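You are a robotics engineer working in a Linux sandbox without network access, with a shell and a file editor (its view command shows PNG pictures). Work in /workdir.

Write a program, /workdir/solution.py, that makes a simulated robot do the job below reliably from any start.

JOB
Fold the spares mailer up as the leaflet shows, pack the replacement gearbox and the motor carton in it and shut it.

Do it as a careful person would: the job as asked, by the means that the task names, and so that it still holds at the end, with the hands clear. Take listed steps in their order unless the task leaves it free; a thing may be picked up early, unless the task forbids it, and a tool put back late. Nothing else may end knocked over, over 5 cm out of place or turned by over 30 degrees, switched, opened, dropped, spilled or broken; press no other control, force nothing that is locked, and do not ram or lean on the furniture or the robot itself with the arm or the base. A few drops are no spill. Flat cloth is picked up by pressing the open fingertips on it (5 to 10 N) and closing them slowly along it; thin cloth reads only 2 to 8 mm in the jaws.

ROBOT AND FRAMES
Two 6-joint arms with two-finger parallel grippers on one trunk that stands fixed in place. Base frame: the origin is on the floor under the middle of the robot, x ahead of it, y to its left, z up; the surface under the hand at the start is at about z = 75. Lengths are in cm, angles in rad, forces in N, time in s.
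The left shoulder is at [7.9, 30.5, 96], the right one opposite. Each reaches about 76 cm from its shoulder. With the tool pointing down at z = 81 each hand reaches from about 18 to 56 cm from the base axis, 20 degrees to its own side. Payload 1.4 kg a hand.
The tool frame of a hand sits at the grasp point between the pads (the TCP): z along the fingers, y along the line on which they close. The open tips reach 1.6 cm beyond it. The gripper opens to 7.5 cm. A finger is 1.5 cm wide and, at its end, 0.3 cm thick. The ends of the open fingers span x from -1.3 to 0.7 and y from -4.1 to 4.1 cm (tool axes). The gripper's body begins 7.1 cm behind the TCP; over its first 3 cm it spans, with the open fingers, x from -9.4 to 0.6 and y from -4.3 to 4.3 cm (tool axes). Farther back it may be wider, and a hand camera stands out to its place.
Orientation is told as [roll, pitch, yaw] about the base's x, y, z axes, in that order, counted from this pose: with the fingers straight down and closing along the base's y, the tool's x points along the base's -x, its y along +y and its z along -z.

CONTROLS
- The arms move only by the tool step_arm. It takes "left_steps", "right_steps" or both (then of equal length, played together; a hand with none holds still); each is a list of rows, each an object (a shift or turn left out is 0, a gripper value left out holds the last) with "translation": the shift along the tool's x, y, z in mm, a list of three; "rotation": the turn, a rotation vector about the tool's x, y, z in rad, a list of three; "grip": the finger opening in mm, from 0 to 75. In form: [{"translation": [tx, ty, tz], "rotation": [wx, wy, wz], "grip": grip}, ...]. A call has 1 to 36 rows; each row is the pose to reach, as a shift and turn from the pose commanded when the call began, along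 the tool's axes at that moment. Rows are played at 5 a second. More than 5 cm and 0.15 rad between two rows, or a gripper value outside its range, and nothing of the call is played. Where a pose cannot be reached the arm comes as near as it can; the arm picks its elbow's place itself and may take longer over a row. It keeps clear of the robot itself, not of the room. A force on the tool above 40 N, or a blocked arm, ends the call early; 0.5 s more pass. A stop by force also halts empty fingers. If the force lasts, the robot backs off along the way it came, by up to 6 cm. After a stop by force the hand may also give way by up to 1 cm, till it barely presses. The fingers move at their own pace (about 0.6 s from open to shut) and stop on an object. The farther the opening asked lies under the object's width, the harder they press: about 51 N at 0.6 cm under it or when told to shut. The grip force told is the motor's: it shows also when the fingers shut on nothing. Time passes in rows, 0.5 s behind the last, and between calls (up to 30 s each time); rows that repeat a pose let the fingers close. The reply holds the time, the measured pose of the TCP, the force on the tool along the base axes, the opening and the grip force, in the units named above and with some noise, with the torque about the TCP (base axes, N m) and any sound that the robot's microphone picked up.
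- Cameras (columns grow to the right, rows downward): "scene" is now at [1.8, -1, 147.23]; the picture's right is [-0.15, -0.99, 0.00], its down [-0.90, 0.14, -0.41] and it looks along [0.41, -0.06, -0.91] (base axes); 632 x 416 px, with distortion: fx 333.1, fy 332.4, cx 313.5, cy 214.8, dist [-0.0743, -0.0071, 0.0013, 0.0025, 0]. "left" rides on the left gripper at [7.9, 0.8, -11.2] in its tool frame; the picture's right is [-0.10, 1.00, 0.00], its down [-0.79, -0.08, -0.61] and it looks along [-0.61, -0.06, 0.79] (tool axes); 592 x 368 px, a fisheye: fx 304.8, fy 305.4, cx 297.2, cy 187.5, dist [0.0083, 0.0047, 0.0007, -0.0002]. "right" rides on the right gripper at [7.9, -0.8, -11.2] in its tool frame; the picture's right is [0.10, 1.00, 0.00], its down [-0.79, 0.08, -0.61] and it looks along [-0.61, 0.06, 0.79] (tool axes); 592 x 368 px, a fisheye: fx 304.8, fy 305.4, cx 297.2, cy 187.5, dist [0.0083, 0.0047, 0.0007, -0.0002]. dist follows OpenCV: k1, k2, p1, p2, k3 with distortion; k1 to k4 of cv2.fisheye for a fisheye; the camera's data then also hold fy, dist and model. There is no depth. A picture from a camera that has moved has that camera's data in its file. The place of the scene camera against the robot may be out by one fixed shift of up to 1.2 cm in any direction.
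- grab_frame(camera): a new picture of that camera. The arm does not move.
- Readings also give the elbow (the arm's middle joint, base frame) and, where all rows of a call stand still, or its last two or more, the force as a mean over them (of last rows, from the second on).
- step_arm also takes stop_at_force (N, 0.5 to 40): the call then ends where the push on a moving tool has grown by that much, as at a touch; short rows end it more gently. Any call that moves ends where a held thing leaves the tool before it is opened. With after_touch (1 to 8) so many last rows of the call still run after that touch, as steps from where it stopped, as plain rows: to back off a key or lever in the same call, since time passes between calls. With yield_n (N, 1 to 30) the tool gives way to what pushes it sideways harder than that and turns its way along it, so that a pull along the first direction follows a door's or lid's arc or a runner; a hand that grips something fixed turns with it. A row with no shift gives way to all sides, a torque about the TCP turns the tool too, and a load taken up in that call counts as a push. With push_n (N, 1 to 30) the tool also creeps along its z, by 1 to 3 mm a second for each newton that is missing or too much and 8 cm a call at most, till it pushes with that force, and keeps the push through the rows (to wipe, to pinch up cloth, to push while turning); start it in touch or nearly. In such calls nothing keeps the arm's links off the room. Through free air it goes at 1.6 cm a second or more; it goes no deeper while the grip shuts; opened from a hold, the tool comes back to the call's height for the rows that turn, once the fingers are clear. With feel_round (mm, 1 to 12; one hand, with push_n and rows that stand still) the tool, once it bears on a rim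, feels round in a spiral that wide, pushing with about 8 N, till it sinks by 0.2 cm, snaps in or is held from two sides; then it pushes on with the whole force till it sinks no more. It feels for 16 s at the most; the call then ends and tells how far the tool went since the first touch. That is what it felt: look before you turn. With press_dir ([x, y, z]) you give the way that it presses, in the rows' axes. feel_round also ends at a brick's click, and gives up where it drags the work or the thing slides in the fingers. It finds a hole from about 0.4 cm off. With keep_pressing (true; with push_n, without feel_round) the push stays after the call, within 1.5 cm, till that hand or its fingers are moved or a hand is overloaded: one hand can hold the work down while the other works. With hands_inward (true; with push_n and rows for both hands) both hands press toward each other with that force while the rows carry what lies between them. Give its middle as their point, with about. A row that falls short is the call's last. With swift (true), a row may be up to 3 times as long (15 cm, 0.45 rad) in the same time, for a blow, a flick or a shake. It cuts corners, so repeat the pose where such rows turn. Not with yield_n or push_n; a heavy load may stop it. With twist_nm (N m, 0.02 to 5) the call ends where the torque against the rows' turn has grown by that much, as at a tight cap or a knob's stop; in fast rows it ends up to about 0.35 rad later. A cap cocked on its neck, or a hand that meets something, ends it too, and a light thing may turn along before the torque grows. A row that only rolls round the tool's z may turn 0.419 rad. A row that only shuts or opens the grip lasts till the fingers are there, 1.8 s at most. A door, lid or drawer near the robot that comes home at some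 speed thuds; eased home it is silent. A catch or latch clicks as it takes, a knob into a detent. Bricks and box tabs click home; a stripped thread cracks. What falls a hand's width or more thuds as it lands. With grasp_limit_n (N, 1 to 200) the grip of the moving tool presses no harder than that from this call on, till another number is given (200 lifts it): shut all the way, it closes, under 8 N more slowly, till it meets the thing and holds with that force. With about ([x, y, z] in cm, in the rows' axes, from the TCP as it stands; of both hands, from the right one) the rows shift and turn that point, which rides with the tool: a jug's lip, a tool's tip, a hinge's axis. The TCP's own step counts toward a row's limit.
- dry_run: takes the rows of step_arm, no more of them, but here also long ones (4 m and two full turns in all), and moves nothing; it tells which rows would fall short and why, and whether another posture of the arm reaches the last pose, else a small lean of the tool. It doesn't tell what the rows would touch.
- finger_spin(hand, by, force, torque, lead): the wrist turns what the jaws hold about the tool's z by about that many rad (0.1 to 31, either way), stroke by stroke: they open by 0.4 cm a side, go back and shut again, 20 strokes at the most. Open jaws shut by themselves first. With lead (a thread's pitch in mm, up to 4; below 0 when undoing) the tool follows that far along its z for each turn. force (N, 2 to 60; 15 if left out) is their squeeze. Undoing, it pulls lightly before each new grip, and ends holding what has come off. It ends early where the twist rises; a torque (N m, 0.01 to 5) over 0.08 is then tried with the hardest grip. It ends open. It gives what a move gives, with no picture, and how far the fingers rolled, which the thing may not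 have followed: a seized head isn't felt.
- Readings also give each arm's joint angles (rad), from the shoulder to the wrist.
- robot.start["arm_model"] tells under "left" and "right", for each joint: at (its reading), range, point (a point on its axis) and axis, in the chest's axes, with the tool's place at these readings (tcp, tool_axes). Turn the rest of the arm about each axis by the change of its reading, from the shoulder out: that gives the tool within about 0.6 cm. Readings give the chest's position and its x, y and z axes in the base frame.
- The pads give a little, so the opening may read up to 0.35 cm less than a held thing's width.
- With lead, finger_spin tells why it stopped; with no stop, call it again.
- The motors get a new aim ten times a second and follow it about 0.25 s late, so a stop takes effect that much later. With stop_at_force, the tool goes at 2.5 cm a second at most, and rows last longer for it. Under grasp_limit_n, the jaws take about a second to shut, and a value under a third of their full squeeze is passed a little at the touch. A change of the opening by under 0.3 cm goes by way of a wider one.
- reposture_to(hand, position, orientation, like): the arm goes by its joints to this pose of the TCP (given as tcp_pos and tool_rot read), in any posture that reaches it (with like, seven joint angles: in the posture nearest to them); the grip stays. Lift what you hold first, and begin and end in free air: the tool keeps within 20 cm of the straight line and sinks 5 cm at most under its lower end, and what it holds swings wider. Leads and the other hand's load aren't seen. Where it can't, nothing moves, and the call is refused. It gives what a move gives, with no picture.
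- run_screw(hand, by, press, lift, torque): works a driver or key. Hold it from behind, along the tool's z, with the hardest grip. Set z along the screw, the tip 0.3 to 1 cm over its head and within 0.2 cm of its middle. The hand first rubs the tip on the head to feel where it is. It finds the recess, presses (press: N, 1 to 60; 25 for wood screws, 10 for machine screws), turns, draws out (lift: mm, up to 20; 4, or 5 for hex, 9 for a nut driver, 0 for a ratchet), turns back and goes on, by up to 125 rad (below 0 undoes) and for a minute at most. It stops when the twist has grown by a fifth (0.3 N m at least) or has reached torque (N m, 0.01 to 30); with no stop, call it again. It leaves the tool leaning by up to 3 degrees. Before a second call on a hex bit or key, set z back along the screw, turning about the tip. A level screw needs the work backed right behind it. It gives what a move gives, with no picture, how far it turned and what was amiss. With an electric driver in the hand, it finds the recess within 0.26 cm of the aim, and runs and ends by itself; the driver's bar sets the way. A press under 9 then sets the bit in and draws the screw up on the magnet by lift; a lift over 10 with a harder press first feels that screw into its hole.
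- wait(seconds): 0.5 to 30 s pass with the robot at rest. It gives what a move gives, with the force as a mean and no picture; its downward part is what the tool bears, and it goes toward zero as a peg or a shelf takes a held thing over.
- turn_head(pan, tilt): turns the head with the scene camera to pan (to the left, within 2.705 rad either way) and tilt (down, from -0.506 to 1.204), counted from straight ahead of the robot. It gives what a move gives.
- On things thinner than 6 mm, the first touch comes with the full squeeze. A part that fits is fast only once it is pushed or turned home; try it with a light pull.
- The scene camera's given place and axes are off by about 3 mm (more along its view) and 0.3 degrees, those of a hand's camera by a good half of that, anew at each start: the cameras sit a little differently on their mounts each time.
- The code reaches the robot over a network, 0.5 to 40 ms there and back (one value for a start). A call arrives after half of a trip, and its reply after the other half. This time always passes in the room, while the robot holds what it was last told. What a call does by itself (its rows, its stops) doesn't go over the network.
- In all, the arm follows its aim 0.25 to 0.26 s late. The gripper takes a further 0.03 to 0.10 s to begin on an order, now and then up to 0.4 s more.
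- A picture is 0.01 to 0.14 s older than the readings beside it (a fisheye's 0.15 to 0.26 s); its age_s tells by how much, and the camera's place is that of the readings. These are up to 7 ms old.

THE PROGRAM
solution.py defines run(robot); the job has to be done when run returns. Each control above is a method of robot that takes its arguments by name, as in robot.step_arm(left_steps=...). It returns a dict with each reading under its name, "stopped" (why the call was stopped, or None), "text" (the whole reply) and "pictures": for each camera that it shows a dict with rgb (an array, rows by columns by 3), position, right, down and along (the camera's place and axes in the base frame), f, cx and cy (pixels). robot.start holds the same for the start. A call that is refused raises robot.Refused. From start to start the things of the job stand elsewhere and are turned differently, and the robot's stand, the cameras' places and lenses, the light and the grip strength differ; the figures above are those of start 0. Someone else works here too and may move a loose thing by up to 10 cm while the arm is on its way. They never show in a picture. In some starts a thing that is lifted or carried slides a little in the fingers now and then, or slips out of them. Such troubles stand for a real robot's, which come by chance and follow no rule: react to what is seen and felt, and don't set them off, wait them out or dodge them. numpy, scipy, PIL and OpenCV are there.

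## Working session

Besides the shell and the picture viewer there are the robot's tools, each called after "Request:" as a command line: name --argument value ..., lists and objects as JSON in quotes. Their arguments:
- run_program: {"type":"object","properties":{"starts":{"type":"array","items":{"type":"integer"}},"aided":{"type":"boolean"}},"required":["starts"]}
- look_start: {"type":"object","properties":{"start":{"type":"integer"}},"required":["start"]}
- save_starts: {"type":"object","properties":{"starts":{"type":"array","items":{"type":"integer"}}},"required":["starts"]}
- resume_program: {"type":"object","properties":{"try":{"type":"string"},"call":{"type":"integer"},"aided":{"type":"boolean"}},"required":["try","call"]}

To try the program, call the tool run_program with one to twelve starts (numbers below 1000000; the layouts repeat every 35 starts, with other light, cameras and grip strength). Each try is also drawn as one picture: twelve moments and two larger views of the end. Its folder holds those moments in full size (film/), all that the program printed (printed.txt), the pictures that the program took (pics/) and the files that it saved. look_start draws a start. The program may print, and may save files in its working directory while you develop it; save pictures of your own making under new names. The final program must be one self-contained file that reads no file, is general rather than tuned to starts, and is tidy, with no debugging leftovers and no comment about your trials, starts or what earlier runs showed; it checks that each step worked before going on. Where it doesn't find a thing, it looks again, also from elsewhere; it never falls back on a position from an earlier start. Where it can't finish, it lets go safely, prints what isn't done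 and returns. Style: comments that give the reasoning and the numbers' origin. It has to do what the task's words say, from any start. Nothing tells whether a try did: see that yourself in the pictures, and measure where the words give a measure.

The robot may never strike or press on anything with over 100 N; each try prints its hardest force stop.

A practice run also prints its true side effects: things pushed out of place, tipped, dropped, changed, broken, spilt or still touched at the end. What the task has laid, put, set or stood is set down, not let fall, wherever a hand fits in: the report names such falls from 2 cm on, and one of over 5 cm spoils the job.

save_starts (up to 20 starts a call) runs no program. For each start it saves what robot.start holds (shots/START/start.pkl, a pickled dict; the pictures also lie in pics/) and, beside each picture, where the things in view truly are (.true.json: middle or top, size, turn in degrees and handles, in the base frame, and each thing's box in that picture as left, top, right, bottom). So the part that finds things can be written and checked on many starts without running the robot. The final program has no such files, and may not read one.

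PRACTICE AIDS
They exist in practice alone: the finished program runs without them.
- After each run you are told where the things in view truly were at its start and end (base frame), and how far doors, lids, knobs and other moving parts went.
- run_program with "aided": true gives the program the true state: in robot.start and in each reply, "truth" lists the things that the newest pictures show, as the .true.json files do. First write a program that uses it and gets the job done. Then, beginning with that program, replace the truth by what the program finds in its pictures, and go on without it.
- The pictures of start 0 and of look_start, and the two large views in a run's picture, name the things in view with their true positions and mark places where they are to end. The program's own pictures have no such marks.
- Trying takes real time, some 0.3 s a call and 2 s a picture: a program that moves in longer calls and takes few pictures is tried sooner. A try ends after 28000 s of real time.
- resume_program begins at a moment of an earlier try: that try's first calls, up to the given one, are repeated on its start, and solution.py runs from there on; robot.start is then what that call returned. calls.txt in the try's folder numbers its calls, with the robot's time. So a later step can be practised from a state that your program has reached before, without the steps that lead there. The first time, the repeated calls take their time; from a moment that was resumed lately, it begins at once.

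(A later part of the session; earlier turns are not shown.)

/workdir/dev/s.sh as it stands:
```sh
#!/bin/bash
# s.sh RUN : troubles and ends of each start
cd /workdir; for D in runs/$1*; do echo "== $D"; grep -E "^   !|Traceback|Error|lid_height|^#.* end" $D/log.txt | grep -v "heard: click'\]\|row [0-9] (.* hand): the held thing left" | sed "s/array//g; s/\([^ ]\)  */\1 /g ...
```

Request:
run_program --starts '[83,84,87,88,89,90,91,92,94,95]' --aided true

```text
start 83: the program ran to its end; ended at 699 s after 400 calls; force stops 0; side effects: none; picture: runs/060_start83/film.png
truly, at the start (base frame, cm): spares mailer middle [35.3, -8.1, 75.1], turned 166.0 degrees; replacement gearbox middle [32.3, 19.0, 76.0], turned 24.0 degrees; spares mailer inside top [35.2, -8.5, 75.3], turned 166.0 degrees; motor carton middle [20.6, -37.5, 76.0], turned 146.0 degrees; spares mailer right front ear middle [26.9, 1.7, 75.1], turned to -0.0 degrees (shut 90.0, open 0.0); spares mailer lid middle [31.6, -22.7, 75.1], turned to -0.0 degrees (shut 90.0, open 0.0); spares mailer left lid wing middle [41.1, -25.1, 75.1], turned to 0.0 degrees (shut 90.0, open 0.0); spares mailer back wall middle [33.4, -15.5, 75.1], turned to -0.0 degrees (shut 90.0, open 0.0); spares mailer tuck flap middle [29.8, -29.6, 75.1], turned to -0.0 degrees (shut 90.0, open 0.0); spares mailer left back ear middle [43.6, -17.9, 75.1], turned to 0.0 degrees (shut 90.0, open 0.0); spares mailer front wall middle [37.1, -0.8, 75.1], turned to 0.0 degrees (shut 90.0, open 0.0); spares mailer right outer wall middle [23.8, -5.2, 75.1], turned to -0.0 degrees (shut 90.0, open 0.0); spares mailer right wall top middle [20.7, -4.4, 75.1], turned to -0.0 degrees (shut 90.0, open 0.0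); spares mailer right lid wing middle [22.0, -20.2, 75.1], turned to 0.0 degrees (shut 90.0, open 0.0); spares mailer right inner wall middle [17.6, -3.6, 75.1], turned to -0.0 degrees (shut 90.0, open 0.0); spares mailer right back ear middle [23.3, -12.7, 75.1], turned to 0.0 degrees (shut 90.0, open 0.0)
truly, at the end (base frame, cm): spares mailer middle [41.6, 3.4, 75.1], turned -174.0 degrees; replacement gearbox middle [41.5, 0.2, 76.3], turned -174.0 degrees; spares mailer inside top [41.6, 3.0, 75.3], turned -174.0 degrees; spares mailer front wall middle [41.1, 8.0, 78.1], turned to 91.2 degrees (shut 90.0, open 0.0); spares mailer tuck flap middle [41.1, 7.7, 78.0], turned to 85.8 degrees (shut 90.0, open 0.0); spares mailer right wall top middle [33.1, 2.6, 81.1], turned to 79.0 degrees (shut 90.0, open 0.0); spares mailer lid middle [41.6, 3.2, 80.8], turned to 93.6 degrees (shut 90.0, open 0.0); spares mailer right inner wall middle [33.5, 2.6, 78.3], turned to 100.2 degrees (shut 90.0, open 0.0); spares mailer right lid wing middle [34.4, 2.3, 78.8], turned to 103.0 degrees (shut 90.0, open 0.0); spares mailer right outer wall middle [32.8, 2.5, 78.1], turned to 89.6 degrees (shut 90.0, open 0.0); spares mailer left front ear middle [49.8, 6.9, 77.9], turned to 89.4 degrees (shut 90.0, open 0.0); spares mailer right back ear middle [33.4, -0.1, 78.0], turned to 89.4 degrees (shut 90.0, open 0.0); spares mailer left wall top middle [50.1, 4.3, 81.1], turned to 78.8 degrees (shut 90.0, open 0.0); spares mailer left lid wing middle [49.0, 3.8, 78.7], turned to 96.5 degrees (shut 90.0, open 0.0); spares mailer left inner wall middle [49.7, 4.3, 78.3], turned to 100.4 degrees (shut 90.0, open 0.0)
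truly, parts that move: spares mailer right front ear turns from 90 (shut) to 0 (open) degrees: -0 at the start, -18.9 to 152.9 on the way, 89.3 at the end; spares mailer lid turns from 90 (shut) to 0 (open) degrees: -0 at the start, -10.7 to 100.7 on the way, 93.6 at the end; spares mailer left lid wing turns from 90 (shut) to 0 (open) degrees: 0 at the start, 0 to 162.5 on the way, 96.5 at the end; spares mailer back wall turns from 90 (shut) to 0 (open) degrees: -0 at the start, -0 to 143.2 on the way, 89.4 at the end; spares mailer tuck flap turns from 90 (shut) to 0 (open) degrees: -0 at the start, -1.2 to 115.7 on the way, 85.8 at the end; spares mailer left back ear turns from 90 (shut) to 0 (open) degrees: 0 at the start, -14.8 to 141.5 on the way, 89.4 at the end; spares mailer front wall turns from 90 (shut) to 0 (open) degrees: 0 at the start, 0 to 144.3 on the way, 91.2 at the end; spares mailer right outer wall turns from 90 (shut) to 0 (open) degrees: -0 at the start, -0 to 90.5 on the way, 89.6 at the end
The mailer is folded, packed and shut.

start 84: the program ran to its end; ended at 674 s after 386 calls; force stops 0; side effects: none; picture: runs/060_start84/film.png
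truly, at the start (base frame, cm): spares mailer middle [47.4, 10.4, 75.1], turned 55.0 degrees; replacement gearbox middle [54.7, 32.2, 76.0], turned 27.0 degrees; spares mailer inside top [47.1, 10.6, 75.3], turned 55.0 degrees; motor carton middle [53.1, -19.2, 76.0], turned -107.0 degrees; spares mailer tuck flap middle [29.3, 23.0, 75.1], turned to -0.0 degrees (shut 90.0, open 0.0); spares mailer right lid wing middle [40.7, 27.0, 75.1], turned to 0.0 degrees (shut 90.0, open 0.0); packing box middle [-2.0, 68.0, 79.0], turned 3.0 degrees; packing box lid middle [-2.5, 77.0, 89.0], turned to 105.0 degrees (shut 0.0, open 120.0); spares mailer lid middle [35.1, 19.0, 75.1], turned to -0.0 degrees (shut 90.0, open 0.0); spares mailer right back ear middle [47.3, 23.3, 75.1], turned to 0.0 degrees (shut 90.0, open 0.0)
truly, at the end (base frame, cm): spares mailer middle [41.1, 1.2, 75.1], turned 178.0 degrees; replacement gearbox middle [40.4, -1.9, 76.3], turned 178.0 degrees; spares mailer inside top [41.1, 0.8, 75.3], turned 178.0 degrees; spares mailer right wall top middle [32.6, 1.5, 81.1], turned to 78.0 degrees (shut 90.0, open 0.0); spares mailer front wall middle [41.3, 5.8, 78.1], turned to 91.3 degrees (shut 90.0, open 0.0); spares mailer tuck flap middle [41.3, 5.5, 78.0], turned to 85.8 degrees (shut 90.0, open 0.0); spares mailer back wall middle [41.0, -3.5, 78.1], turned to 89.3 degrees (shut 90.0, open 0.0); spares mailer right back ear middle [32.6, -1.2, 78.0], turned to 89.4 degrees (shut 90.0, open 0.0); spares mailer right outer wall middle [32.3, 1.5, 78.1], turned to 89.6 degrees (shut 90.0, open 0.0); spares mailer right lid wing middle [33.6, 1.1, 78.7], turned to 95.2 degrees (shut 90.0, open 0.0); spares mailer lid middle [41.1, 1.0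, 80.8], turned to 93.6 degrees (shut 90.0, open 0.0)
truly, parts that move: spares mailer tuck flap turns from 90 (shut) to 0 (open) degrees: -0 at the start, -1.1 to 125.8 on the way, 85.8 at the end; spares mailer right lid wing turns from 90 (shut) to 0 (open) degrees: 0 at the start, 0 to 164.5 on the way, 95.2 at the end; packing box lid turns from 0 (shut) to 120 (open) degrees: 105 at the start, 105 to 105 on the way, 105 at the end; spares mailer lid turns from 90 (shut) to 0 (open) degrees: -0 at the start, -10.4 to 103.7 on the way, 93.6 at the end; spares mailer right back ear turns from 90 (shut) to 0 (open) degrees: 0 at the start, -14.8 to 141 on the way, 89.4 at the end; spares mailer back wall turns from 90 (shut) to 0 (open) degrees: -0 at the start, -0 to 143.3 on the way, 89.3 at the end; spares mailer left lid wing turns from 90 (shut) to 0 (open) degrees: 0 at the start, 0 to 163 on the way, 96.4 at the end; spares mailer right outer wall turns from 90 (shut) to 0 (open) degrees: -0 at the start, -0 to 90.5 on the way, 89.6 at the end
The mailer is folded, packed and shut.

start 87: the program ran to its end; ended at 619 s after 359 calls; force stops 0; side effects: none; picture: runs/060_start87/film.png
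truly, at the start (base frame, cm): spares mailer middle [39.4, -12.2, 75.1], turned -147.0 degrees; replacement gearbox middle [31.6, 19.3, 76.0], turned -82.0 degrees; spares mailer inside top [39.6, -12.5, 75.3], turned -147.0 degrees; motor carton middle [34.1, -44.3, 76.0], turned 36.0 degrees; spares mailer right lid wing middle [39.5, -30.1, 75.1], turned to 0.0 degrees (shut 90.0, open 0.0); spares mailer front wall middle [35.2, -5.9, 75.1], turned to 0.0 degrees (shut 90.0, open 0.0); spares mailer right front ear middle [26.5, -11.8, 75.1], turned to -0.0 degrees (shut 90.0, open 0.0); spares mailer right back ear middle [34.7, -24.2, 75.1], turned to 0.0 degrees (shut 90.0, open 0.0); spares mailer left front ear middle [44.1, -0.2, 75.1], turned to -0.0 degrees (shut 90.0, open 0.0); spares mailer right inner wall middle [24.1, -22.3, 75.1], turned to -0.0 degrees (shut 90.0, open 0.0); spares mailer right wall top middle [26.8, -20.5, 75.1], turned to -0.0 degrees (shut 90.0, open 0.0); spares mailer lid middle [47.7, -24.8, 75.1], turned to -0.0 degrees (shut 90.0, open 0.0); spares mailer right outer wall middle [29.5, -18.7, 75.1], turned to -0.0 degrees (shut 90.0, open 0.0); spares mailer tuck flap middle [51.6, -30.7, 75.1], turned to -0.0 degrees (shut 90.0, open 0.0); spares mailer back wall middle [43.6, -18.6, 75.1], turned to -0.0 degrees (shut 90.0, open 0.0); spares mailer left outer wall middle [49.3, -5.7, 75.1], turned to -0.0 degrees (shut 90.0, open 0.0)
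truly, at the end (base frame, cm): spares mailer middle [41.0, 2.9, 75.1], turned -176.0 degrees; replacement gearbox middle [40.4, -0.2, 76.3], turned -176.0 degrees; spares mailer inside top [41.0, 2.5, 75.3], turned -176.0 degrees; spares mailer front wall middle [40.6, 7.5, 78.1], turned to 89.2 degrees (shut 90.0, open 0.0); spares mailer tuck flap middle [40.7, 7.2, 78.0], turned to 87.8 degrees (shut 90.0, open 0.0); spares mailer right wall top middle [32.5, 2.3, 81.1], turned to 80.0 degrees (shut 90.0, open 0.0); spares mailer lid middle [41.0, 2.8, 80.8], turned to 91.7 degrees (shut 90.0, open 0.0); spares mailer right lid wing middle [33.5, 2.2, 78.7], turned to 95.5 degrees (shut 90.0, open 0.0); spares mailer right inner wall middle [32.8, 2.3, 78.3], turned to 99.2 degrees (shut 90.0, open 0.0); spares mailer right outer wall middle [32.1, 2.3, 78.1], turned to 89.6 degrees (shut 90.0, open 0.0); clipboard middle [40.5, 66.0, 75.9], turned -84.0 degrees; spares mailer right back ear middle [32.6, -0.3, 77.9], turned to 89.4 degrees (shut 90.0, open 0.0); spares mailer left front ear middle [49.3, 6.1, 78.0], turned to 89.4 degrees (shut 90.0, open 0.0); spares mailer left wall top middle [49.5, 3.4, 81.1], turned to 79.7 degrees (shut 90.0, open 0.0); spares mailer back wall middle [41.3, -1.7, 78.1], turned to 91.2 degrees (shut 90.0, open 0.0)
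truly, parts that move: spares mailer right lid wing turns from 90 (shut) to 0 (open) degrees: 0 at the start, 0 to 164.7 on the way, 95.5 at the end; spares mailer front wall turns from 90 (shut) to 0 (open) degrees: 0 at the start, 0 to 145.3 on the way, 89.2 at the end; spares mailer right front ear turns from 90 (shut) to 0 (open) degrees: -0 at the start, -20 to 151.5 on the way, 89.3 at the end; spares mailer right back ear turns from 90 (shut) to 0 (open) degrees: 0 at the start, -17.8 to 143.7 on the way, 89.4 at the end; spares mailer left front ear turns from 90 (shut) to 0 (open) degrees: -0 at the start, -20 to 145.3 on the way, 89.4 at the end; spares mailer right inner wall turns from 90 (shut) to 0 (open) degrees: -0 at the start, -0 to 110.1 on the way, 99.2 at the end; spares mailer right wall top turns from 90 (shut) to 0 (open) degrees: -0 at the start, -0 to 90 on the way, 80 at the end; spares mailer lid turns from 90 (shut) to 0 (open) degrees: -0 at the start, -12.4 to 91.7 on the way, 91.7 at the end
The mailer is folded, packed and shut.

start 88: the program ran to its end; ended at 598 s after 358 calls; force stops 0; side effects: none; picture: runs/060_start88/film.png
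truly, at the start (base frame, cm): spares mailer middle [39.0, -1.1, 75.1], turned 84.0 degrees; replacement gearbox middle [46.5, 38.8, 76.0], turned 106.0 degrees; spares mailer inside top [38.6, -1.0, 75.3], turned 84.0 degrees; motor carton middle [33.8, -30.8, 76.0], turned 41.0 degrees; spares mailer left back ear middle [30.4, -10.7, 75.1], turned to 0.0 degrees (shut 90.0, open 0.0); spares mailer right back ear middle [32.7, 10.2, 75.1], turned to 0.0 degrees (shut 90.0, open 0.0); spares mailer right lid wing middle [25.1, 10.3, 75.1], turned to 0.0 degrees (shut 90.0, open 0.0); spares mailer left wall top middle [37.3, -16.0, 75.1], turned to -0.0 degrees (shut 90.0, open 0.0); spares mailer left outer wall middle [37.7, -12.8, 75.1], turned to -0.0 degrees (shut 90.0, open 0.0); spares mailer left inner wall middle [37.0, -19.2, 75.1], turned to -0.0 degrees (shut 90.0, open 0.0); spares mailer left lid wing middle [23.0, -9.2, 75.1], turned to 0.0 degrees (shut 90.0, open 0.0); spares mailer right wall top middle [40.6, 13.9, 75.1], turned to -0.0 degrees (shut 90.0, open 0.0); spares mailer right outer wall middle [40.3, 10.7, 75.1], turned to -0.0 degrees (shut 90.0, open 0.0); spares mailer right inner wall middle [41.0, 17.1, 75.1], turned to -0.0 degrees (shut 90.0, open 0.0); spares mailer back wall middle [31.4, -0.2, 75.1], turned to -0.0 degrees (shut 90.0, open 0.0); spares mailer left front ear middle [45.2, -12.3, 75.1], turned to -0.0 degrees (shut 90.0, open 0.0)
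truly, at the end (base frame, cm): spares mailer middle [43.3, 2.8, 75.1], turned -104.0 degrees; replacement gearbox middle [38.8, 43.9, 76.0], turned 180.0 degrees; spares mailer inside top [43.7, 2.7, 75.3], turned -104.0 degrees; motor carton middle [53.1, -35.0, 76.0], turned -1.0 degrees; spares mailer left wall top middle [45.3, 11.1, 81.1], turned to 79.8 degrees (shut 90.0, open 0.0); spares mailer left front ear middle [42.6, 11.7, 78.0], turned to 89.4 degrees (shut 90.0, open 0.0); spares mailer left lid wing middle [49.6, 9.6, 85.7], turned to 77.9 degrees (shut 90.0, open 0.0); spares mailer left outer wall middle [45.3, 11.4, 78.1], turned to 89.5 degrees (shut 90.0, open 0.0); spares mailer left inner wall middle [45.2, 10.7, 78.3], turned to 99.4 degrees (shut 90.0, open 0.0); spares mailer right lid wing middle [45.8, -5.7, 85.7], turned to 92.5 degrees (shut 90.0, open 0.0); spares mailer right wall top middle [41.3, -5.5, 81.1], turned to 79.9 degrees (shut 90.0, open 0.0); spares mailer left back ear middle [48.4, 10.3, 78.3], turned to 89.6 degrees (shut 90.0, open 0.0); spares mailer front wall middle [38.6, 3.9, 78.1], turned to 87.3 degrees (shut 90.0, open 0.0); spares mailer right outer wall middle [41.2, -5.8, 78.1], turned to 89.5 degrees (shut 90.0, open 0.0); spares mailer right inner wall middle [41.4, -5.1, 78.3], turned to 99.3 degrees (shut 90.0, open 0.0); spares mailer right back ear middle [44.4, -6.2, 78.3], turned to 89.6 degrees (shut 90.0, open 0.0)
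truly, parts that move: spares mailer left back ear turns from 90 (shut) to 0 (open) degrees: 0 at the start, -14.7 to 148.1 on the way, 89.6 at the end; spares mailer right back ear turns from 90 (shut) to 0 (open) degrees: 0 at the start, -14.7 to 136.7 on the way, 89.6 at the end; spares mailer right lid wing turns from 90 (shut) to 0 (open) degrees: 0 at the start, 0 to 158.5 on the way, 92.5 at the end; spares mailer left wall top turns from 90 (shut) to 0 (open) degrees: -0 at the start, -0 to 92.4 on the way, 79.8 at the end; spares mailer left outer wall turns from 90 (shut) to 0 (open) degrees: -0 at the start, -0 to 90.4 on the way, 89.5 at the end; spares mailer left inner wall turns from 90 (shut) to 0 (open) degrees: -0 at the start, -0 to 108 on the way, 99.4 at the end; spares mailer left lid wing turns from 90 (shut) to 0 (open) degrees: 0 at the start, 0 to 163.3 on the way, 77.9 at the end; spares mailer right wall top turns from 90 (shut) to 0 (open) degrees: -0 at the start, -0 to 92.5 on the way, 79.9 at the end
Could not pack the gearbox: the gearbox hangs askew in the fingers.
Not done either: pack the motor carton, see that the gearbox still lies clear of the wings, see that the wings still clear the walls, fold the tuck flap, lower the lid, shut the lid

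start 89: the program ran to its end; ended at 695 s after 405 calls; force stops 1, the hardest at 40 N; side effects: none; picture: runs/060_start89/film.png
truly, at the start (base frame, cm): spares mailer middle [46.6, -19.8, 75.1], turned 24.0 degrees; replacement gearbox middle [41.3, 16.0, 76.0], turned -11.0 degrees; spares mailer inside top [46.5, -19.4, 75.3], turned 24.0 degrees; motor carton middle [48.6, -37.1, 76.0], turned -33.0 degrees; spares mailer left wall top middle [32.9, -26.0, 75.1], turned to -0.0 degrees (shut 90.0, open 0.0); spares mailer left inner wall middle [30.0, -27.3, 75.1], turned to -0.0 degrees (shut 90.0, open 0.0); spares mailer left outer wall middle [35.9, -24.6, 75.1], turned to -0.0 degrees (shut 90.0, open 0.0); spares mailer left front ear middle [40.1, -30.9, 75.1], turned to -0.0 degrees (shut 90.0, open 0.0); spares mailer left lid wing middle [31.5, -10.1, 75.1], turned to 0.0 degrees (shut 90.0, open 0.0); spares mailer tuck flap middle [37.5, 0.4, 75.1], turned to -0.0 degrees (shut 90.0, open 0.0); spares mailer left back ear middle [34.0, -17.3, 75.1], turned to 0.0 degrees (shut 90.0, open 0.0); spares mailer lid middle [40.4, -6.0, 75.1], turned to -0.0 degrees (shut 90.0, open 0.0); spares mailer front wall middle [49.7, -26.7, 75.1], turned to 0.0 degrees (shut 90.0, open 0.0); spares mailer back wall middle [43.5, -12.8, 75.1], turned to -0.0 degrees (shut 90.0, open 0.0); spares mailer right lid wing middle [49.4, -2.0, 75.1], turned to 0.0 degrees (shut 90.0, open 0.0); spares mailer right front ear middle [59.3, -22.2, 75.1], turned to -0.0 degrees (shut 90.0, open 0.0)
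truly, at the end (base frame, cm): spares mailer middle [39.3, 2.6, 75.1], turned -177.0 degrees; replacement gearbox middle [40.1, -0.2, 76.3], turned -175.0 degrees; spares mailer inside top [39.3, 2.2, 75.3], turned -177.0 degrees; motor carton middle [39.2, 3.8, 76.3], turned 5.0 degrees; spares mailer tuck flap middle [39.3, 2.2, 90.1], turned to 75.5 degrees (shut 90.0, open 0.0); spares mailer front wall middle [39.0, 7.4, 78.1], turned to 87.7 degrees (shut 90.0, open 0.0); spares mailer lid middle [39.5, -1.2, 85.5], turned to 8.1 degrees (shut 90.0, open 0.0); spares mailer right lid wing middle [31.6, 0.5, 85.1], turned to 87.7 degrees (shut 90.0, open 0.0); spares mailer right wall top middle [30.8, 2.1, 81.1], turned to 79.4 degrees (shut 90.0, open 0.0); spares mailer right inner wall middle [31.1, 2.1, 78.3], turned to 99.8 degrees (shut 90.0, open 0.0); spares mailer right outer wall middle [30.4, 2.1, 78.1], turned to 89.6 degrees (shut 90.0, open 0.0); spares mailer right back ear middle [30.9, -0.4, 77.9], turned to 89.4 degrees (shut 90.0, open 0.0); spares mailer back wall middle [39.5, -1.9, 78.1], turned to 91.3 degrees (shut 90.0, open 0.0); spares mailer left lid wing middle [47.3, 1.4, 85.1], turned to 84.0 degrees (shut 90.0, open 0.0); spares mailer left front ear middle [47.6, 5.9, 78.0], turned to 89.4 degrees (shut 90.0, open 0.0)
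truly, parts that move: spares mailer left wall top turns from 90 (shut) to 0 (open) degrees: -0 at the start, -0 to 94.5 on the way, 90.8 at the end; spares mailer left inner wall turns from 90 (shut) to 0 (open) degrees: -0 at the start, -0 to 112.5 on the way, 88.5 at the end; spares mailer left outer wall turns from 90 (shut) to 0 (open) degrees: -0 at the start, -0 to 90.4 on the way, 89.5 at the end; spares mailer left front ear turns from 90 (shut) to 0 (open) degrees: -0 at the start, -20.8 to 145.7 on the way, 89.4 at the end; spares mailer left lid wing turns from 90 (shut) to 0 (open) degrees: 0 at the start, 0 to 164.3 on the way, 84 at the end; spares mailer tuck flap turns from 90 (shut) to 0 (open) degrees: -0 at the start, -0.6 to 126.2 on the way, 75.5 at the end; spares mailer left back ear turns from 90 (shut) to 0 (open) degrees: 0 at the start, -16.3 to 143.8 on the way, 89.4 at the end; spares mailer lid turns from 90 (shut) to 0 (open) degrees: -0 at the start, -35.2 to 40.3 on the way, 8.1 at the end
Could not lower the lid: the lid stays at 7 degrees.
Not done either: shut the lid

start 90: the program ran to its end; ended at 771 s after 426 calls; force stops 0; side effects: none; picture: runs/060_start90/film.png
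truly, at the start (base frame, cm): spares mailer middle [45.4, -6.0, 75.1], turned -132.0 degrees; replacement gearbox middle [48.3, 34.1, 76.0], turned 163.0 degrees; spares mailer inside top [45.7, -6.3, 75.3], turned -132.0 degrees; motor carton middle [47.4, -35.4, 76.0], turned -173.0 degrees; spares mailer right front ear middle [32.8, -8.8, 75.1], turned to -0.0 degrees (shut 90.0, open 0.0); spares mailer right wall top middle [35.2, -17.2, 75.1], turned to -0.0 degrees (shut 90.0, open 0.0); spares mailer right outer wall middle [37.4, -14.8, 75.1], turned to -0.0 degrees (shut 90.0, open 0.0); spares mailer right inner wall middle [33.0, -19.5, 75.1], turned to -0.0 degrees (shut 90.0, open 0.0); spares mailer right back ear middle [43.8, -18.8, 75.1], turned to 0.0 degrees (shut 90.0, open 0.0); spares mailer front wall middle [39.8, -0.9, 75.1], turned to 0.0 degrees (shut 90.0, open 0.0); spares mailer back wall middle [51.0, -11.2, 75.1], turned to -0.0 degrees (shut 90.0, open 0.0); spares mailer right lid wing middle [49.8, -23.4, 75.1], turned to 0.0 degrees (shut 90.0, open 0.0); spares mailer left front ear middle [47.0, 6.7, 75.1], turned to -0.0 degrees (shut 90.0, open 0.0); spares mailer lid middle [56.5, -16.2, 75.1], turned to -0.0 degrees (shut 90.0, open 0.0); spares mailer left outer wall middle [53.3, 2.7, 75.1], turned to -0.0 degrees (shut 90.0, open 0.0); spares mailer left back ear middle [58.0, -3.3, 75.1], turned to 0.0 degrees (shut 90.0, open 0.0)
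truly, at the end (base frame, cm): spares mailer middle [41.2, 1.4, 75.1], turned -178.0 degrees; replacement gearbox middle [41.3, -0.8, 76.3], turned 6.0 degrees; spares mailer inside top [41.2, 1.0, 75.3], turned -178.0 degrees; spares mailer front wall middle [41.0, 5.9, 78.1], turned to 91.3 degrees (shut 90.0, open 0.0); spares mailer right wall top middle [32.7, 1.1, 81.1], turned to 78.1 degrees (shut 90.0, open 0.0); spares mailer tuck flap middle [41.0, 5.6, 78.0], turned to 85.8 degrees (shut 90.0, open 0.0); spares mailer right back ear middle [32.7, -1.6, 78.0], turned to 89.4 degrees (shut 90.0, open 0.0); spares mailer back wall middle [41.3, -3.3, 78.1], turned to 89.3 degrees (shut 90.0, open 0.0); spares mailer right outer wall middle [32.3, 1.1, 78.1], turned to 89.6 degrees (shut 90.0, open 0.0); spares mailer right lid wing middle [33.7, 0.7, 78.7], turned to 95.6 degrees (shut 90.0, open 0.0); spares mailer lid middle [41.2, 1.1, 80.8], turned to 93.6 degrees (shut 90.0, open 0.0)
truly, parts that move: spares mailer right front ear turns from 90 (shut) to 0 (open) degrees: -0 at the start, -17.9 to 153.1 on the way, 89.4 at the end; spares mailer right wall top turns from 90 (shut) to 0 (open) degrees: -0 at the start, -0 to 87 on the way, 78.1 at the end; spares mailer right outer wall turns from 90 (shut) to 0 (open) degrees: -0 at the start, -0 to 90.5 on the way, 89.6 at the end; spares mailer right inner wall turns from 90 (shut) to 0 (open) degrees: -0 at the start, -0 to 111.3 on the way, 101 at the end; spares mailer right back ear turns from 90 (shut) to 0 (open) degrees: 0 at the start, -16 to 146.7 on the way, 89.4 at the end; spares mailer front wall turns from 90 (shut) to 0 (open) degrees: 0 at the start, 0 to 144.5 on the way, 91.3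 at the end; spares mailer back wall turns from 90 (shut) to 0 (open) degrees: -0 at the start, -0.1 to 143.4 on the way, 89.3 at the end; spares mailer right lid wing turns from 90 (shut) to 0 (open) degrees: 0 at the start, 0 to 161.6 on the way, 95.6 at the end
The mailer is folded, packed and shut.

start 91: the program ran to its end; ended at 669 s after 398 calls; force stops 0; side effects: none; picture: runs/060_start91/film.png
truly, at the start (base frame, cm): spares mailer middle [42.3, -1.6, 75.1], turned 152.0 degrees; replacement gearbox middle [42.1, 39.3, 76.0], turned 67.0 degrees; spares mailer inside top [42.1, -1.9, 75.3], turned 152.0 degrees; motor carton middle [44.7, -31.2, 76.0], turned 62.0 degrees; spares mailer right lid wing middle [26.7, -10.3, 75.1], turned to 0.0 degrees (shut 90.0, open 0.0); spares mailer lid middle [35.4, -14.9, 75.1], turned to -0.0 degrees (shut 90.0, open 0.0); spares mailer tuck flap middle [32.1, -21.2, 75.1], turned to -0.0 degrees (shut 90.0, open 0.0); spares mailer back wall middle [38.8, -8.3, 75.1], turned to -0.0 degrees (shut 90.0, open 0.0); spares mailer right back ear middle [29.6, -3.3, 75.1], turned to 0.0 degrees (shut 90.0, open 0.0); spares mailer left lid wing middle [44.1, -19.4, 75.1], turned to 0.0 degrees (shut 90.0, open 0.0); spares mailer right front ear middle [36.5, 9.9, 75.1], turned to -0.0 degrees (shut 90.0, open 0.0); spares mailer right inner wall middle [26.1, 6.9, 75.1], turned to -0.0 degrees (shut 90.0, open 0.0); spares mailer right wall top middle [29.0, 5.4, 75.1], turned to -0.0 degrees (shut 90.0, open 0.0); spares mailer right outer wall middle [31.9, 3.9, 75.1], turned to -0.0 degrees (shut 90.0, open 0.0); spares mailer left back ear middle [48.2, -13.1, 75.1], turned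 to 0.0 degrees (shut 90.0, open 0.0); spares mailer front wall middle [45.8, 5.1, 75.1], turned to 0.0 degrees (shut 90.0, open 0.0)
truly, at the end (base frame, cm): spares mailer middle [41.7, 2.8, 75.1], turned -178.0 degrees; replacement gearbox middle [42.9, -0.2, 76.3], turned -174.0 degrees; spares mailer inside top [41.7, 2.4, 75.3], turned -178.0 degrees; motor carton middle [41.3, 4.2, 76.3], turned 1.0 degrees; spares mailer right wall top middle [33.2, 2.5, 81.1], turned to 79.4 degrees (shut 90.0, open 0.0); spares mailer front wall middle [41.6, 7.4, 78.1], turned to 91.3 degrees (shut 90.0, open 0.0); spares mailer tuck flap middle [41.6, 7.1, 78.0], turned to 85.7 degrees (shut 90.0, open 0.0); spares mailer right back ear middle [33.3, -0.2, 78.0], turned to 89.4 degrees (shut 90.0, open 0.0); spares mailer right inner wall middle [33.6, 2.5, 78.3], turned to 99.8 degrees (shut 90.0, open 0.0); spares mailer right outer wall middle [32.9, 2.5, 78.1], turned to 89.6 degrees (shut 90.0, open 0.0); spares mailer right lid wing middle [34.1, 2.2, 78.7], turned to 92.9 degrees (shut 90.0, open 0.0); spares mailer back wall middle [41.9, -1.9, 78.1], turned to 89.3 degrees (shut 90.0, open 0.0); spares mailer lid middle [41.7, 2.6, 80.8], turned to 93.6 degrees (shut 90.0, open 0.0)
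truly, parts that move: spares mailer right lid wing turns from 90 (shut) to 0 (open) degrees: 0 at the start, 0 to 159.6 on the way, 92.9 at the end; spares mailer lid turns from 90 (shut) to 0 (open) degrees: -0 at the start, -8.2 to 99.9 on the way, 93.6 at the end; spares mailer tuck flap turns from 90 (shut) to 0 (open) degrees: -0 at the start, -1.3 to 116.6 on the way, 85.7 at the end; spares mailer back wall turns from 90 (shut) to 0 (open) degrees: -0 at the start, -0 to 143.1 on the way, 89.3 at the end; spares mailer right back ear turns from 90 (shut) to 0 (open) degrees: 0 at the start, -14.5 to 146.1 on the way, 89.4 at the end; spares mailer left lid wing turns from 90 (shut) to 0 (open) degrees: 0 at the start, 0 to 159.6 on the way, 94.4 at the end; spares mailer right front ear turns from 90 (shut) to 0 (open) degrees: -0 at the start, -17.4 to 143 on the way, 89.4 at the end; spares mailer right inner wall turns from 90 (shut) to 0 (open) degrees: -0 at the start, -0 to 102.8 on the way, 99.8 at the end
The mailer is folded, packed and shut.

start 92: the program ran to its end; ended at 664 s after 359 calls; force stops 0; side effects: none; picture: runs/060_start92/film.png
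truly, at the start (base frame, cm): spares mailer middle [50.5, 13.9, 75.1], turned 140.0 degrees; replacement gearbox middle [41.8, 47.2, 76.0], turned -78.0 degrees; spares mailer inside top [50.3, 13.6, 75.3], turned 140.0 degrees; motor carton middle [44.6, -25.8, 76.0], turned 116.0 degrees; spares mailer right inner wall middle [36.5, 25.6, 75.1], turned to -0.0 degrees (shut 90.0, open 0.0); spares mailer right wall top middle [38.9, 23.5, 75.1], turned to -0.0 degrees (shut 90.0, open 0.0); spares mailer right outer wall middle [41.5, 21.4, 75.1], turned to -0.0 degrees (shut 90.0, open 0.0); spares mailer right back ear middle [37.7, 14.9, 75.1], turned to 0.0 degrees (shut 90.0, open 0.0); spares mailer right lid wing middle [33.4, 8.6, 75.1], turned to 0.0 degrees (shut 90.0, open 0.0); spares mailer right front ear middle [47.2, 26.3, 75.1], turned to -0.0 degrees (shut 90.0, open 0.0); spares mailer back wall middle [45.7, 8.0, 75.1], turned to -0.0 degrees (shut 90.0, open 0.0); spares mailer lid middle [40.9, 2.3, 75.1], turned to -0.0 degrees (shut 90.0, open 0.0); spares mailer front wall middle [55.4, 19.7, 75.1], turned to 0.0 degrees (shut 90.0, open 0.0); spares mailer tuck flap middle [36.4, -3.1, 75.1], turned to -0.0 degrees (shut 90.0, open 0.0); spares mailer left back ear middle [53.8, 1.4, 75.1], turned to 0.0 degrees (shut 90.0, open 0.0); spares mailer left lid wing middle [48.5, -3.9, 75.1], turned to 0.0 degrees (shut 90.0, open 0.0)
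truly, at the end (base frame, cm): spares mailer middle [41.4, 1.7, 75.1], turned 179.0 degrees; replacement gearbox middle [41.8, -0.8, 76.3], turned 6.0 degrees; spares mailer inside top [41.4, 1.3, 75.3], turned 179.0 degrees; spares mailer front wall middle [41.5, 6.4, 78.1], turned to 90.4 degrees (shut 90.0, open 0.0); spares mailer right wall top middle [32.9, 1.8, 81.1], turned to 79.1 degrees (shut 90.0, open 0.0); spares mailer right outer wall middle [32.6, 1.8, 78.1], turned to 89.6 degrees (shut 90.0, open 0.0); spares mailer right lid wing middle [33.8, 1.5, 78.7], turned to 90.4 degrees (shut 90.0, open 0.0); spares mailer lid middle [41.4, 1.6, 80.8], turned to 92.9 degrees (shut 90.0, open 0.0); spares mailer back wall middle [41.4, -2.9, 78.1], turned to 90.1 degrees (shut 90.0, open 0.0)
truly, parts that move: spares mailer right inner wall turns from 90 (shut) to 0 (open) degrees: -0 at the start, -0 to 107.5 on the way, 100.1 at the end; spares mailer right wall top turns from 90 (shut) to 0 (open) degrees: -0 at the start, -0 to 97.7 on the way, 79.1 at the end; spares mailer right outer wall turns from 90 (shut) to 0 (open) degrees: -0 at the start, -0 to 90.4 on the way, 89.6 at the end; spares mailer right back ear turns from 90 (shut) to 0 (open) degrees: 0 at the start, -21.7 to 142.9 on the way, 89.4 at the end; spares mailer right lid wing turns from 90 (shut) to 0 (open) degrees: 0 at the start, 0 to 154.9 on the way, 90.4 at the end; spares mailer right front ear turns from 90 (shut) to 0 (open) degrees: -0 at the start, -18.8 to 141.5 on the way, 89.4 at the end; spares mailer back wall turns from 90 (shut) to 0 (open) degrees: -0 at the start, -0.1 to 145.6 on the way, 90.1 at the end; spares mailer lid turns from 90 (shut) to 0 (open)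 degrees: -0 at the start, -12.5 to 99.6 on the way, 92.9 at the end
The mailer is folded, packed and shut.

start 94: the program ran to its end; ended at 750 s after 414 calls; force stops 1, the hardest at 40 N; side effects: none; picture: runs/060_start94/film.png
truly, at the start (base frame, cm): spares mailer middle [37.6, -1.3, 75.1], turned -107.0 degrees; replacement gearbox middle [55.8, 15.9, 76.0], turned 77.0 degrees; spares mailer inside top [38.0, -1.4, 75.3], turned -107.0 degrees; motor carton middle [53.0, -25.1, 76.0], turned 6.0 degrees; spares mailer right inner wall middle [32.2, -18.7, 75.1], turned to -0.0 degrees (shut 90.0, open 0.0); spares mailer right wall top middle [33.2, -15.7, 75.1], turned to -0.0 degrees (shut 90.0, open 0.0); clipboard middle [45.5, 71.0, 75.9], turned -84.0 degrees; spares mailer left inner wall middle [43.0, 16.2, 75.1], turned to -0.0 degrees (shut 90.0, open 0.0); spares mailer left front ear middle [33.6, 11.0, 75.1], turned to -0.0 degrees (shut 90.0, open 0.0); spares mailer right outer wall middle [34.1, -12.6, 75.1], turned to -0.0 degrees (shut 90.0, open 0.0); spares mailer left wall top middle [42.1, 13.1, 75.1], turned to -0.0 degrees (shut 90.0, open 0.0); spares mailer right back ear middle [41.6, -13.5, 75.1], turned to 0.0 degrees (shut 90.0, open 0.0); spares mailer right front ear middle [27.4, -9.1, 75.1], turned to -0.0 degrees (shut 90.0, open 0.0); spares mailer left outer wall middle [41.1, 10.0, 75.1], turned to -0.0 degrees (shut 90.0, open 0.0); spares mailer right lid wing middle [49.1, -15.1, 75.1], turned to 0.0 degrees (shut 90.0, open 0.0)
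truly, at the end (base frame, cm): spares mailer middle [41.1, 1.1, 75.1], turned -174.0 degrees; replacement gearbox middle [41.8, -2.0, 76.3], turned -173.0 degrees; spares mailer inside top [41.2, 0.7, 75.3], turned -174.0 degrees; spares mailer front wall middle [40.6, 5.7, 78.1], turned to 91.3 degrees (shut 90.0, open 0.0); spares mailer right wall top middle [32.7, 0.2, 81.1], turned to 78.0 degrees (shut 90.0, open 0.0); spares mailer lid middle [41.1, 0.9, 80.8], turned to 93.6 degrees (shut 90.0, open 0.0); spares mailer right outer wall middle [32.3, 0.2, 78.1], turned to 89.6 degrees (shut 90.0, open 0.0); spares mailer right lid wing middle [34.0, 0.0, 78.8], turned to 102.6 degrees (shut 90.0, open 0.0); spares mailer right back ear middle [32.9, -2.4, 78.0], turned to 89.4 degrees (shut 90.0, open 0.0); spares mailer back wall middle [41.6, -3.5, 78.1], turned to 89.3 degrees (shut 90.0, open 0.0); spares mailer left wall top middle [49.6, 2.1, 81.1], turned to 78.0 degrees (shut 90.0, open 0.0)
truly, parts that move: spares mailer right inner wall turns from 90 (shut) to 0 (open) degrees: -0 at the start, -0 to 110.1 on the way, 101.2 at the end; spares mailer right wall top turns from 90 (shut) to 0 (open) degrees: -0 at the start, -0 to 93.4 on the way, 78 at the end; spares mailer left inner wall turns from 90 (shut) to 0 (open) degrees: -0 at the start, -0 to 110.9 on the way, 101.1 at the end; spares mailer left front ear turns from 90 (shut) to 0 (open) degrees: -0 at the start, -23.8 to 156.3 on the way, 89.3 at the end; spares mailer right outer wall turns from 90 (shut) to 0 (open) degrees: -0 at the start, -0 to 90.5 on the way, 89.6 at the end; spares mailer left wall top turns from 90 (shut) to 0 (open) degrees: -0 at the start, -0 to 93.5 on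 the way, 78 at the end; spares mailer right back ear turns from 90 (shut) to 0 (open) degrees: 0 at the start, -10.3 to 159.5 on the way, 89.4 at the end; spares mailer right front ear turns from 90 (shut) to 0 (open) degrees: -0 at the start, -23.8 to 147.4 on the way, 89.4 at the end
The mailer is folded, packed and shut.

start 95: the program ran to its end; ended at 708 s after 388 calls; force stops 0; side effects: none; picture: runs/060_start95/film.png
truly, at the start (base frame, cm): spares mailer middle [39.4, 2.1, 75.1], turned -110.0 degrees; replacement gearbox middle [51.7, 26.4, 76.0], turned 125.0 degrees; spares mailer inside top [39.8, 2.0, 75.3], turned -110.0 degrees; motor carton middle [59.4, -18.1, 76.0], turned -113.0 degrees; spares mailer right inner wall middle [33.3, -15.1, 75.1], turned to -0.0 degrees (shut 90.0, open 0.0); spares mailer right wall top middle [34.3, -12.1, 75.1], turned to -0.0 degrees (shut 90.0, open 0.0); spares mailer left front ear middle [35.9, 14.5, 75.1], turned to -0.0 degrees (shut 90.0, open 0.0); spares mailer left inner wall middle [45.5, 19.4, 75.1], turned to -0.0 degrees (shut 90.0, open 0.0); clipboard middle [45.5, 76.0, 75.9], turned -84.0 degrees; spares mailer left wall top middle [44.4, 16.4, 75.1], turned to -0.0 degrees (shut 90.0, open 0.0); packing box middle [-7.0, 68.0, 79.0], turned 3.0 degrees; spares mailer right outer wall middle [35.4, -9.0, 75.1], turned to -0.0 degrees (shut 90.0, open 0.0); spares mailer right back ear middle [42.9, -10.2, 75.1], turned to 0.0 degrees (shut 90.0, open 0.0); spares mailer left outer wall middle [43.3, 13.3, 75.1], turned to -0.0 degrees (shut 90.0, open 0.0); spares mailer right front ear middle [28.9, -5.3, 75.1], turned to -0.0 degrees (shut 90.0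, open 0.0)
truly, at the end (base frame, cm): spares mailer middle [41.8, 2.1, 75.1], turned -172.0 degrees; replacement gearbox middle [41.7, -0.9, 76.3], turned 4.0 degrees; spares mailer inside top [41.8, 1.7, 75.3], turned -172.0 degrees; spares mailer front wall middle [41.2, 6.8, 78.1], turned to 89.2 degrees (shut 90.0, open 0.0); spares mailer tuck flap middle [41.2, 6.5, 78.0], turned to 87.8 degrees (shut 90.0, open 0.0); spares mailer right wall top middle [33.4, 1.0, 81.1], turned to 81.0 degrees (shut 90.0, open 0.0); spares mailer lid middle [41.8, 2.1, 80.8], turned to 91.7 degrees (shut 90.0, open 0.0); spares mailer right lid wing middle [34.7, 1.0, 78.8], turned to 103.1 degrees (shut 90.0, open 0.0); spares mailer right outer wall middle [33.0, 0.9, 78.1], turned to 89.6 degrees (shut 90.0, open 0.0); spares mailer back wall middle [42.4, -2.4, 78.1], turned to 91.2 degrees (shut 90.0, open 0.0)
truly, parts that move: spares mailer right inner wall turns from 90 (shut) to 0 (open) degrees: -0 at the start, -0 to 107.5 on the way, 90.6 at the end; spares mailer right wall top turns from 90 (shut) to 0 (open) degrees: -0 at the start, -0 to 91.6 on the way, 81 at the end; spares mailer left front ear turns from 90 (shut) to 0 (open) degrees: -0 at the start, -23.2 to 149.9 on the way, 89.4 at the end; spares mailer left inner wall turns from 90 (shut) to 0 (open) degrees: -0 at the start, -0 to 112.3 on the way, 98.9 at the end; spares mailer left wall top turns from 90 (shut) to 0 (open) degrees: -0 at the start, -0 to 90.4 on the way, 80.2 at the end; spares mailer right outer wall turns from 90 (shut) to 0 (open) degrees: -0 at the start, -0 to 90.4 on the way, 89.6 at the end; spares mailer right back ear turns from 90 (shut) to 0 (open) degrees: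 0 at the start, -13.7 to 141.2 on the way, 89.4 at the end; spares mailer left outer wall turns from 90 (shut) to 0 (open) degrees: -0 at the start, -0 to 90.4 on the way, 89.6 at the end
The mailer is folded, packed and shut.
```

```bash
cd /workdir; dev/s.sh 060 170
```

```text
== runs/060_start83
   ! SHIFT -2.2
   ! SHIFT -2.2
   ! BRUSH right
   lid_height 5.9
#699 end M[41.6, 3.4, 75.1] -174.0 t0 F=91 B=89 LID=94 T=86 lfe=89 lbe=89 lw=96 lo=90 lt=79 li=100 rfe=89 rbe=89 rw=103 ro=90 rt=79 ri=100
== runs/060_start84
   ! FAILED check+4 the left outer wall stays at 2 degrees
   ! SHIFT -2.2
   ! SHIFT -2.2
   lid_height 5.8
#674 end M[41.1, 1.2, 75.1] 178.0 t0 F=91 B=89 LID=94 T=86 lfe=89 lbe=89 lw=96 lo=90 lt=78 li=101 rfe=89 rbe=89 rw=95 ro=90 rt=78 ri=101
== runs/060_start87
   ! SHIFT -2.2
   ! SHIFT -2.2
   ! SHIFT -2.2
   ! SHIFT -2.2
   lid_height 5.9
#619 end M[41.0, 2.9, 75.1] -176.0 t0 F=89 B=91 LID=92 T=88 lfe=89 lbe=89 lw=95 lo=90 lt=80 li=100 rfe=89 rbe=89 rw=96 ro=90 rt=80 ri=99
== runs/060_start88
   ! SHIFT 1.9
   ! SHIFT 1.9
   ! FAILED pack+31 the gearbox hangs askew in the fingers
   ! SHIFT 1.9
   ! SHIFT 1.9
   ! FAILED pack+31 the gearbox hangs askew in the fingers
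   ! SHIFT 1.9
   ! SHIFT 1.9
   ! FAILED pack+31 the gearbox hangs askew in the fingers
   ! SHIFT 1.9
   ! SHIFT 1.9
   ! FAILED pack+31 the gearbox hangs askew in the fingers
   ! SHIFT 1.9
   ! SHIFT 1.9
   ! FAILED pack+31 the gearbox hangs askew in the fingers
   ! FAILED insist+14 the gearbox hangs askew in the fingers
#598 end M[43.3, 2.8, 75.1] -104.0 t0 F=87 B=79 lfe=89 lbe=90 lw=78 lo=90 lt=80 li=99 rfe=89 rbe=90 rw=92 ro=90 rt=80 ri=99
== runs/060_start89
   ! 42.9 call 33 ['stopped in row 21 (left hand): the force on the tool passed its limit at 40 N (the readings are from after the stop); the commanded pose is now the me
   ! SHIFT 1.2
   ! SHIFT 1.2
   ! FAILED check+4 the lid stays at 17 degrees
   ! FAILED check+4 the lid stays at 17 degrees
   ! FAILED check+4 the lid stays at 13 degrees
   ! FAILED check+4 the lid stays at 9 degrees
   ! FAILED check+4 the lid stays at 7 degrees
   ! FAILED insist+14 the lid stays at 7 degrees
#695 end M[39.3, 2.6, 75.1] -177.0 t0 F=88 B=91 LID=8 T=76 lfe=89 lbe=89 lw=84 lo=90 lt=91 li=88 rfe=89 rbe=89 rw=88 ro=90 rt=79 ri=100
== runs/060_start90
   ! SHIFT 1.2
   ! SHIFT 1.2
   ! SHIFT 1.2
   ! FAILED carry+5 the part isn't in the fingers
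   ! FAILED carry+5 the part isn't in the fingers
   ! FAILED carry+5 the part isn't in the fingers
   ! BRUSH left
   lid_height 5.8
#771 end M[41.2, 1.4, 75.1] -178.0 t0 F=91 B=89 LID=94 T=86 lfe=89 lbe=89 lw=98 lo=90 lt=78 li=101 rfe=89 rbe=89 rw=96 ro=90 rt=78 ri=101
== runs/060_start91
   ! FAILED pick+24 the gearbox shows in a new place at each look
   ! FAILED pick+24 the gearbox shows in a new place at each look
   ! FAILED pick+24 the gearbox shows in a new place at each look
   ! SHIFT 1.2
   ! SHIFT 1.2
   lid_height 5.8
#669 end M[41.7, 2.8, 75.1] -178.0 t0 F=91 B=89 LID=94 T=86 lfe=89 lbe=89 lw=94 lo=90 lt=79 li=100 rfe=89 rbe=89 rw=93 ro=90 rt=79 ri=100
== runs/060_start92
   ! view not learnt right
   ! SHIFT 1.2
   ! SHIFT 1.2
   ! BRUSH left
   lid_height 5.8
#664 end M[41.4, 1.7, 75.1] 179.0 t0 F=90 B=90 LID=93 T=87 lfe=89 lbe=89 lw=98 lo=90 lt=79 li=100 rfe=89 rbe=89 rw=90 ro=90 rt=79 ri=100
== runs/060_start94
   ! 277.8 call 179 ['stopped in row 3 (right hand): the force on the tool passed its limit at 40 N (the readings are from after the stop); the commanded pose is now the 
   ! SHIFT 1.9
   ! SHIFT 1.9
   ! FAILED pack+49 the gearbox doesn't lie right in the box
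   ! FAILED carry+5 the part isn't in the fingers
   ! BRUSH right
   lid_height 5.8
#750 end M[41.1, 1.1, 75.1] -174.0 t0 F=91 B=89 LID=94 T=86 lfe=89 lbe=89 lw=98 lo=90 lt=78 li=101 rfe=89 rbe=89 rw=103 ro=90 rt=78 ri=101
== runs/060_start95
   ! SHIFT -2.2
   ! SHIFT -2.2
   ! BRUSH right
   lid_height 5.9
#708 end M[41.8, 2.1, 75.1] -172.0 t0 F=89 B=91 LID=92 T=88 lfe=89 lbe=89 lw=96 lo=90 lt=80 li=99 rfe=89 rbe=89 rw=103 ro=90 rt=81 ri=91
```

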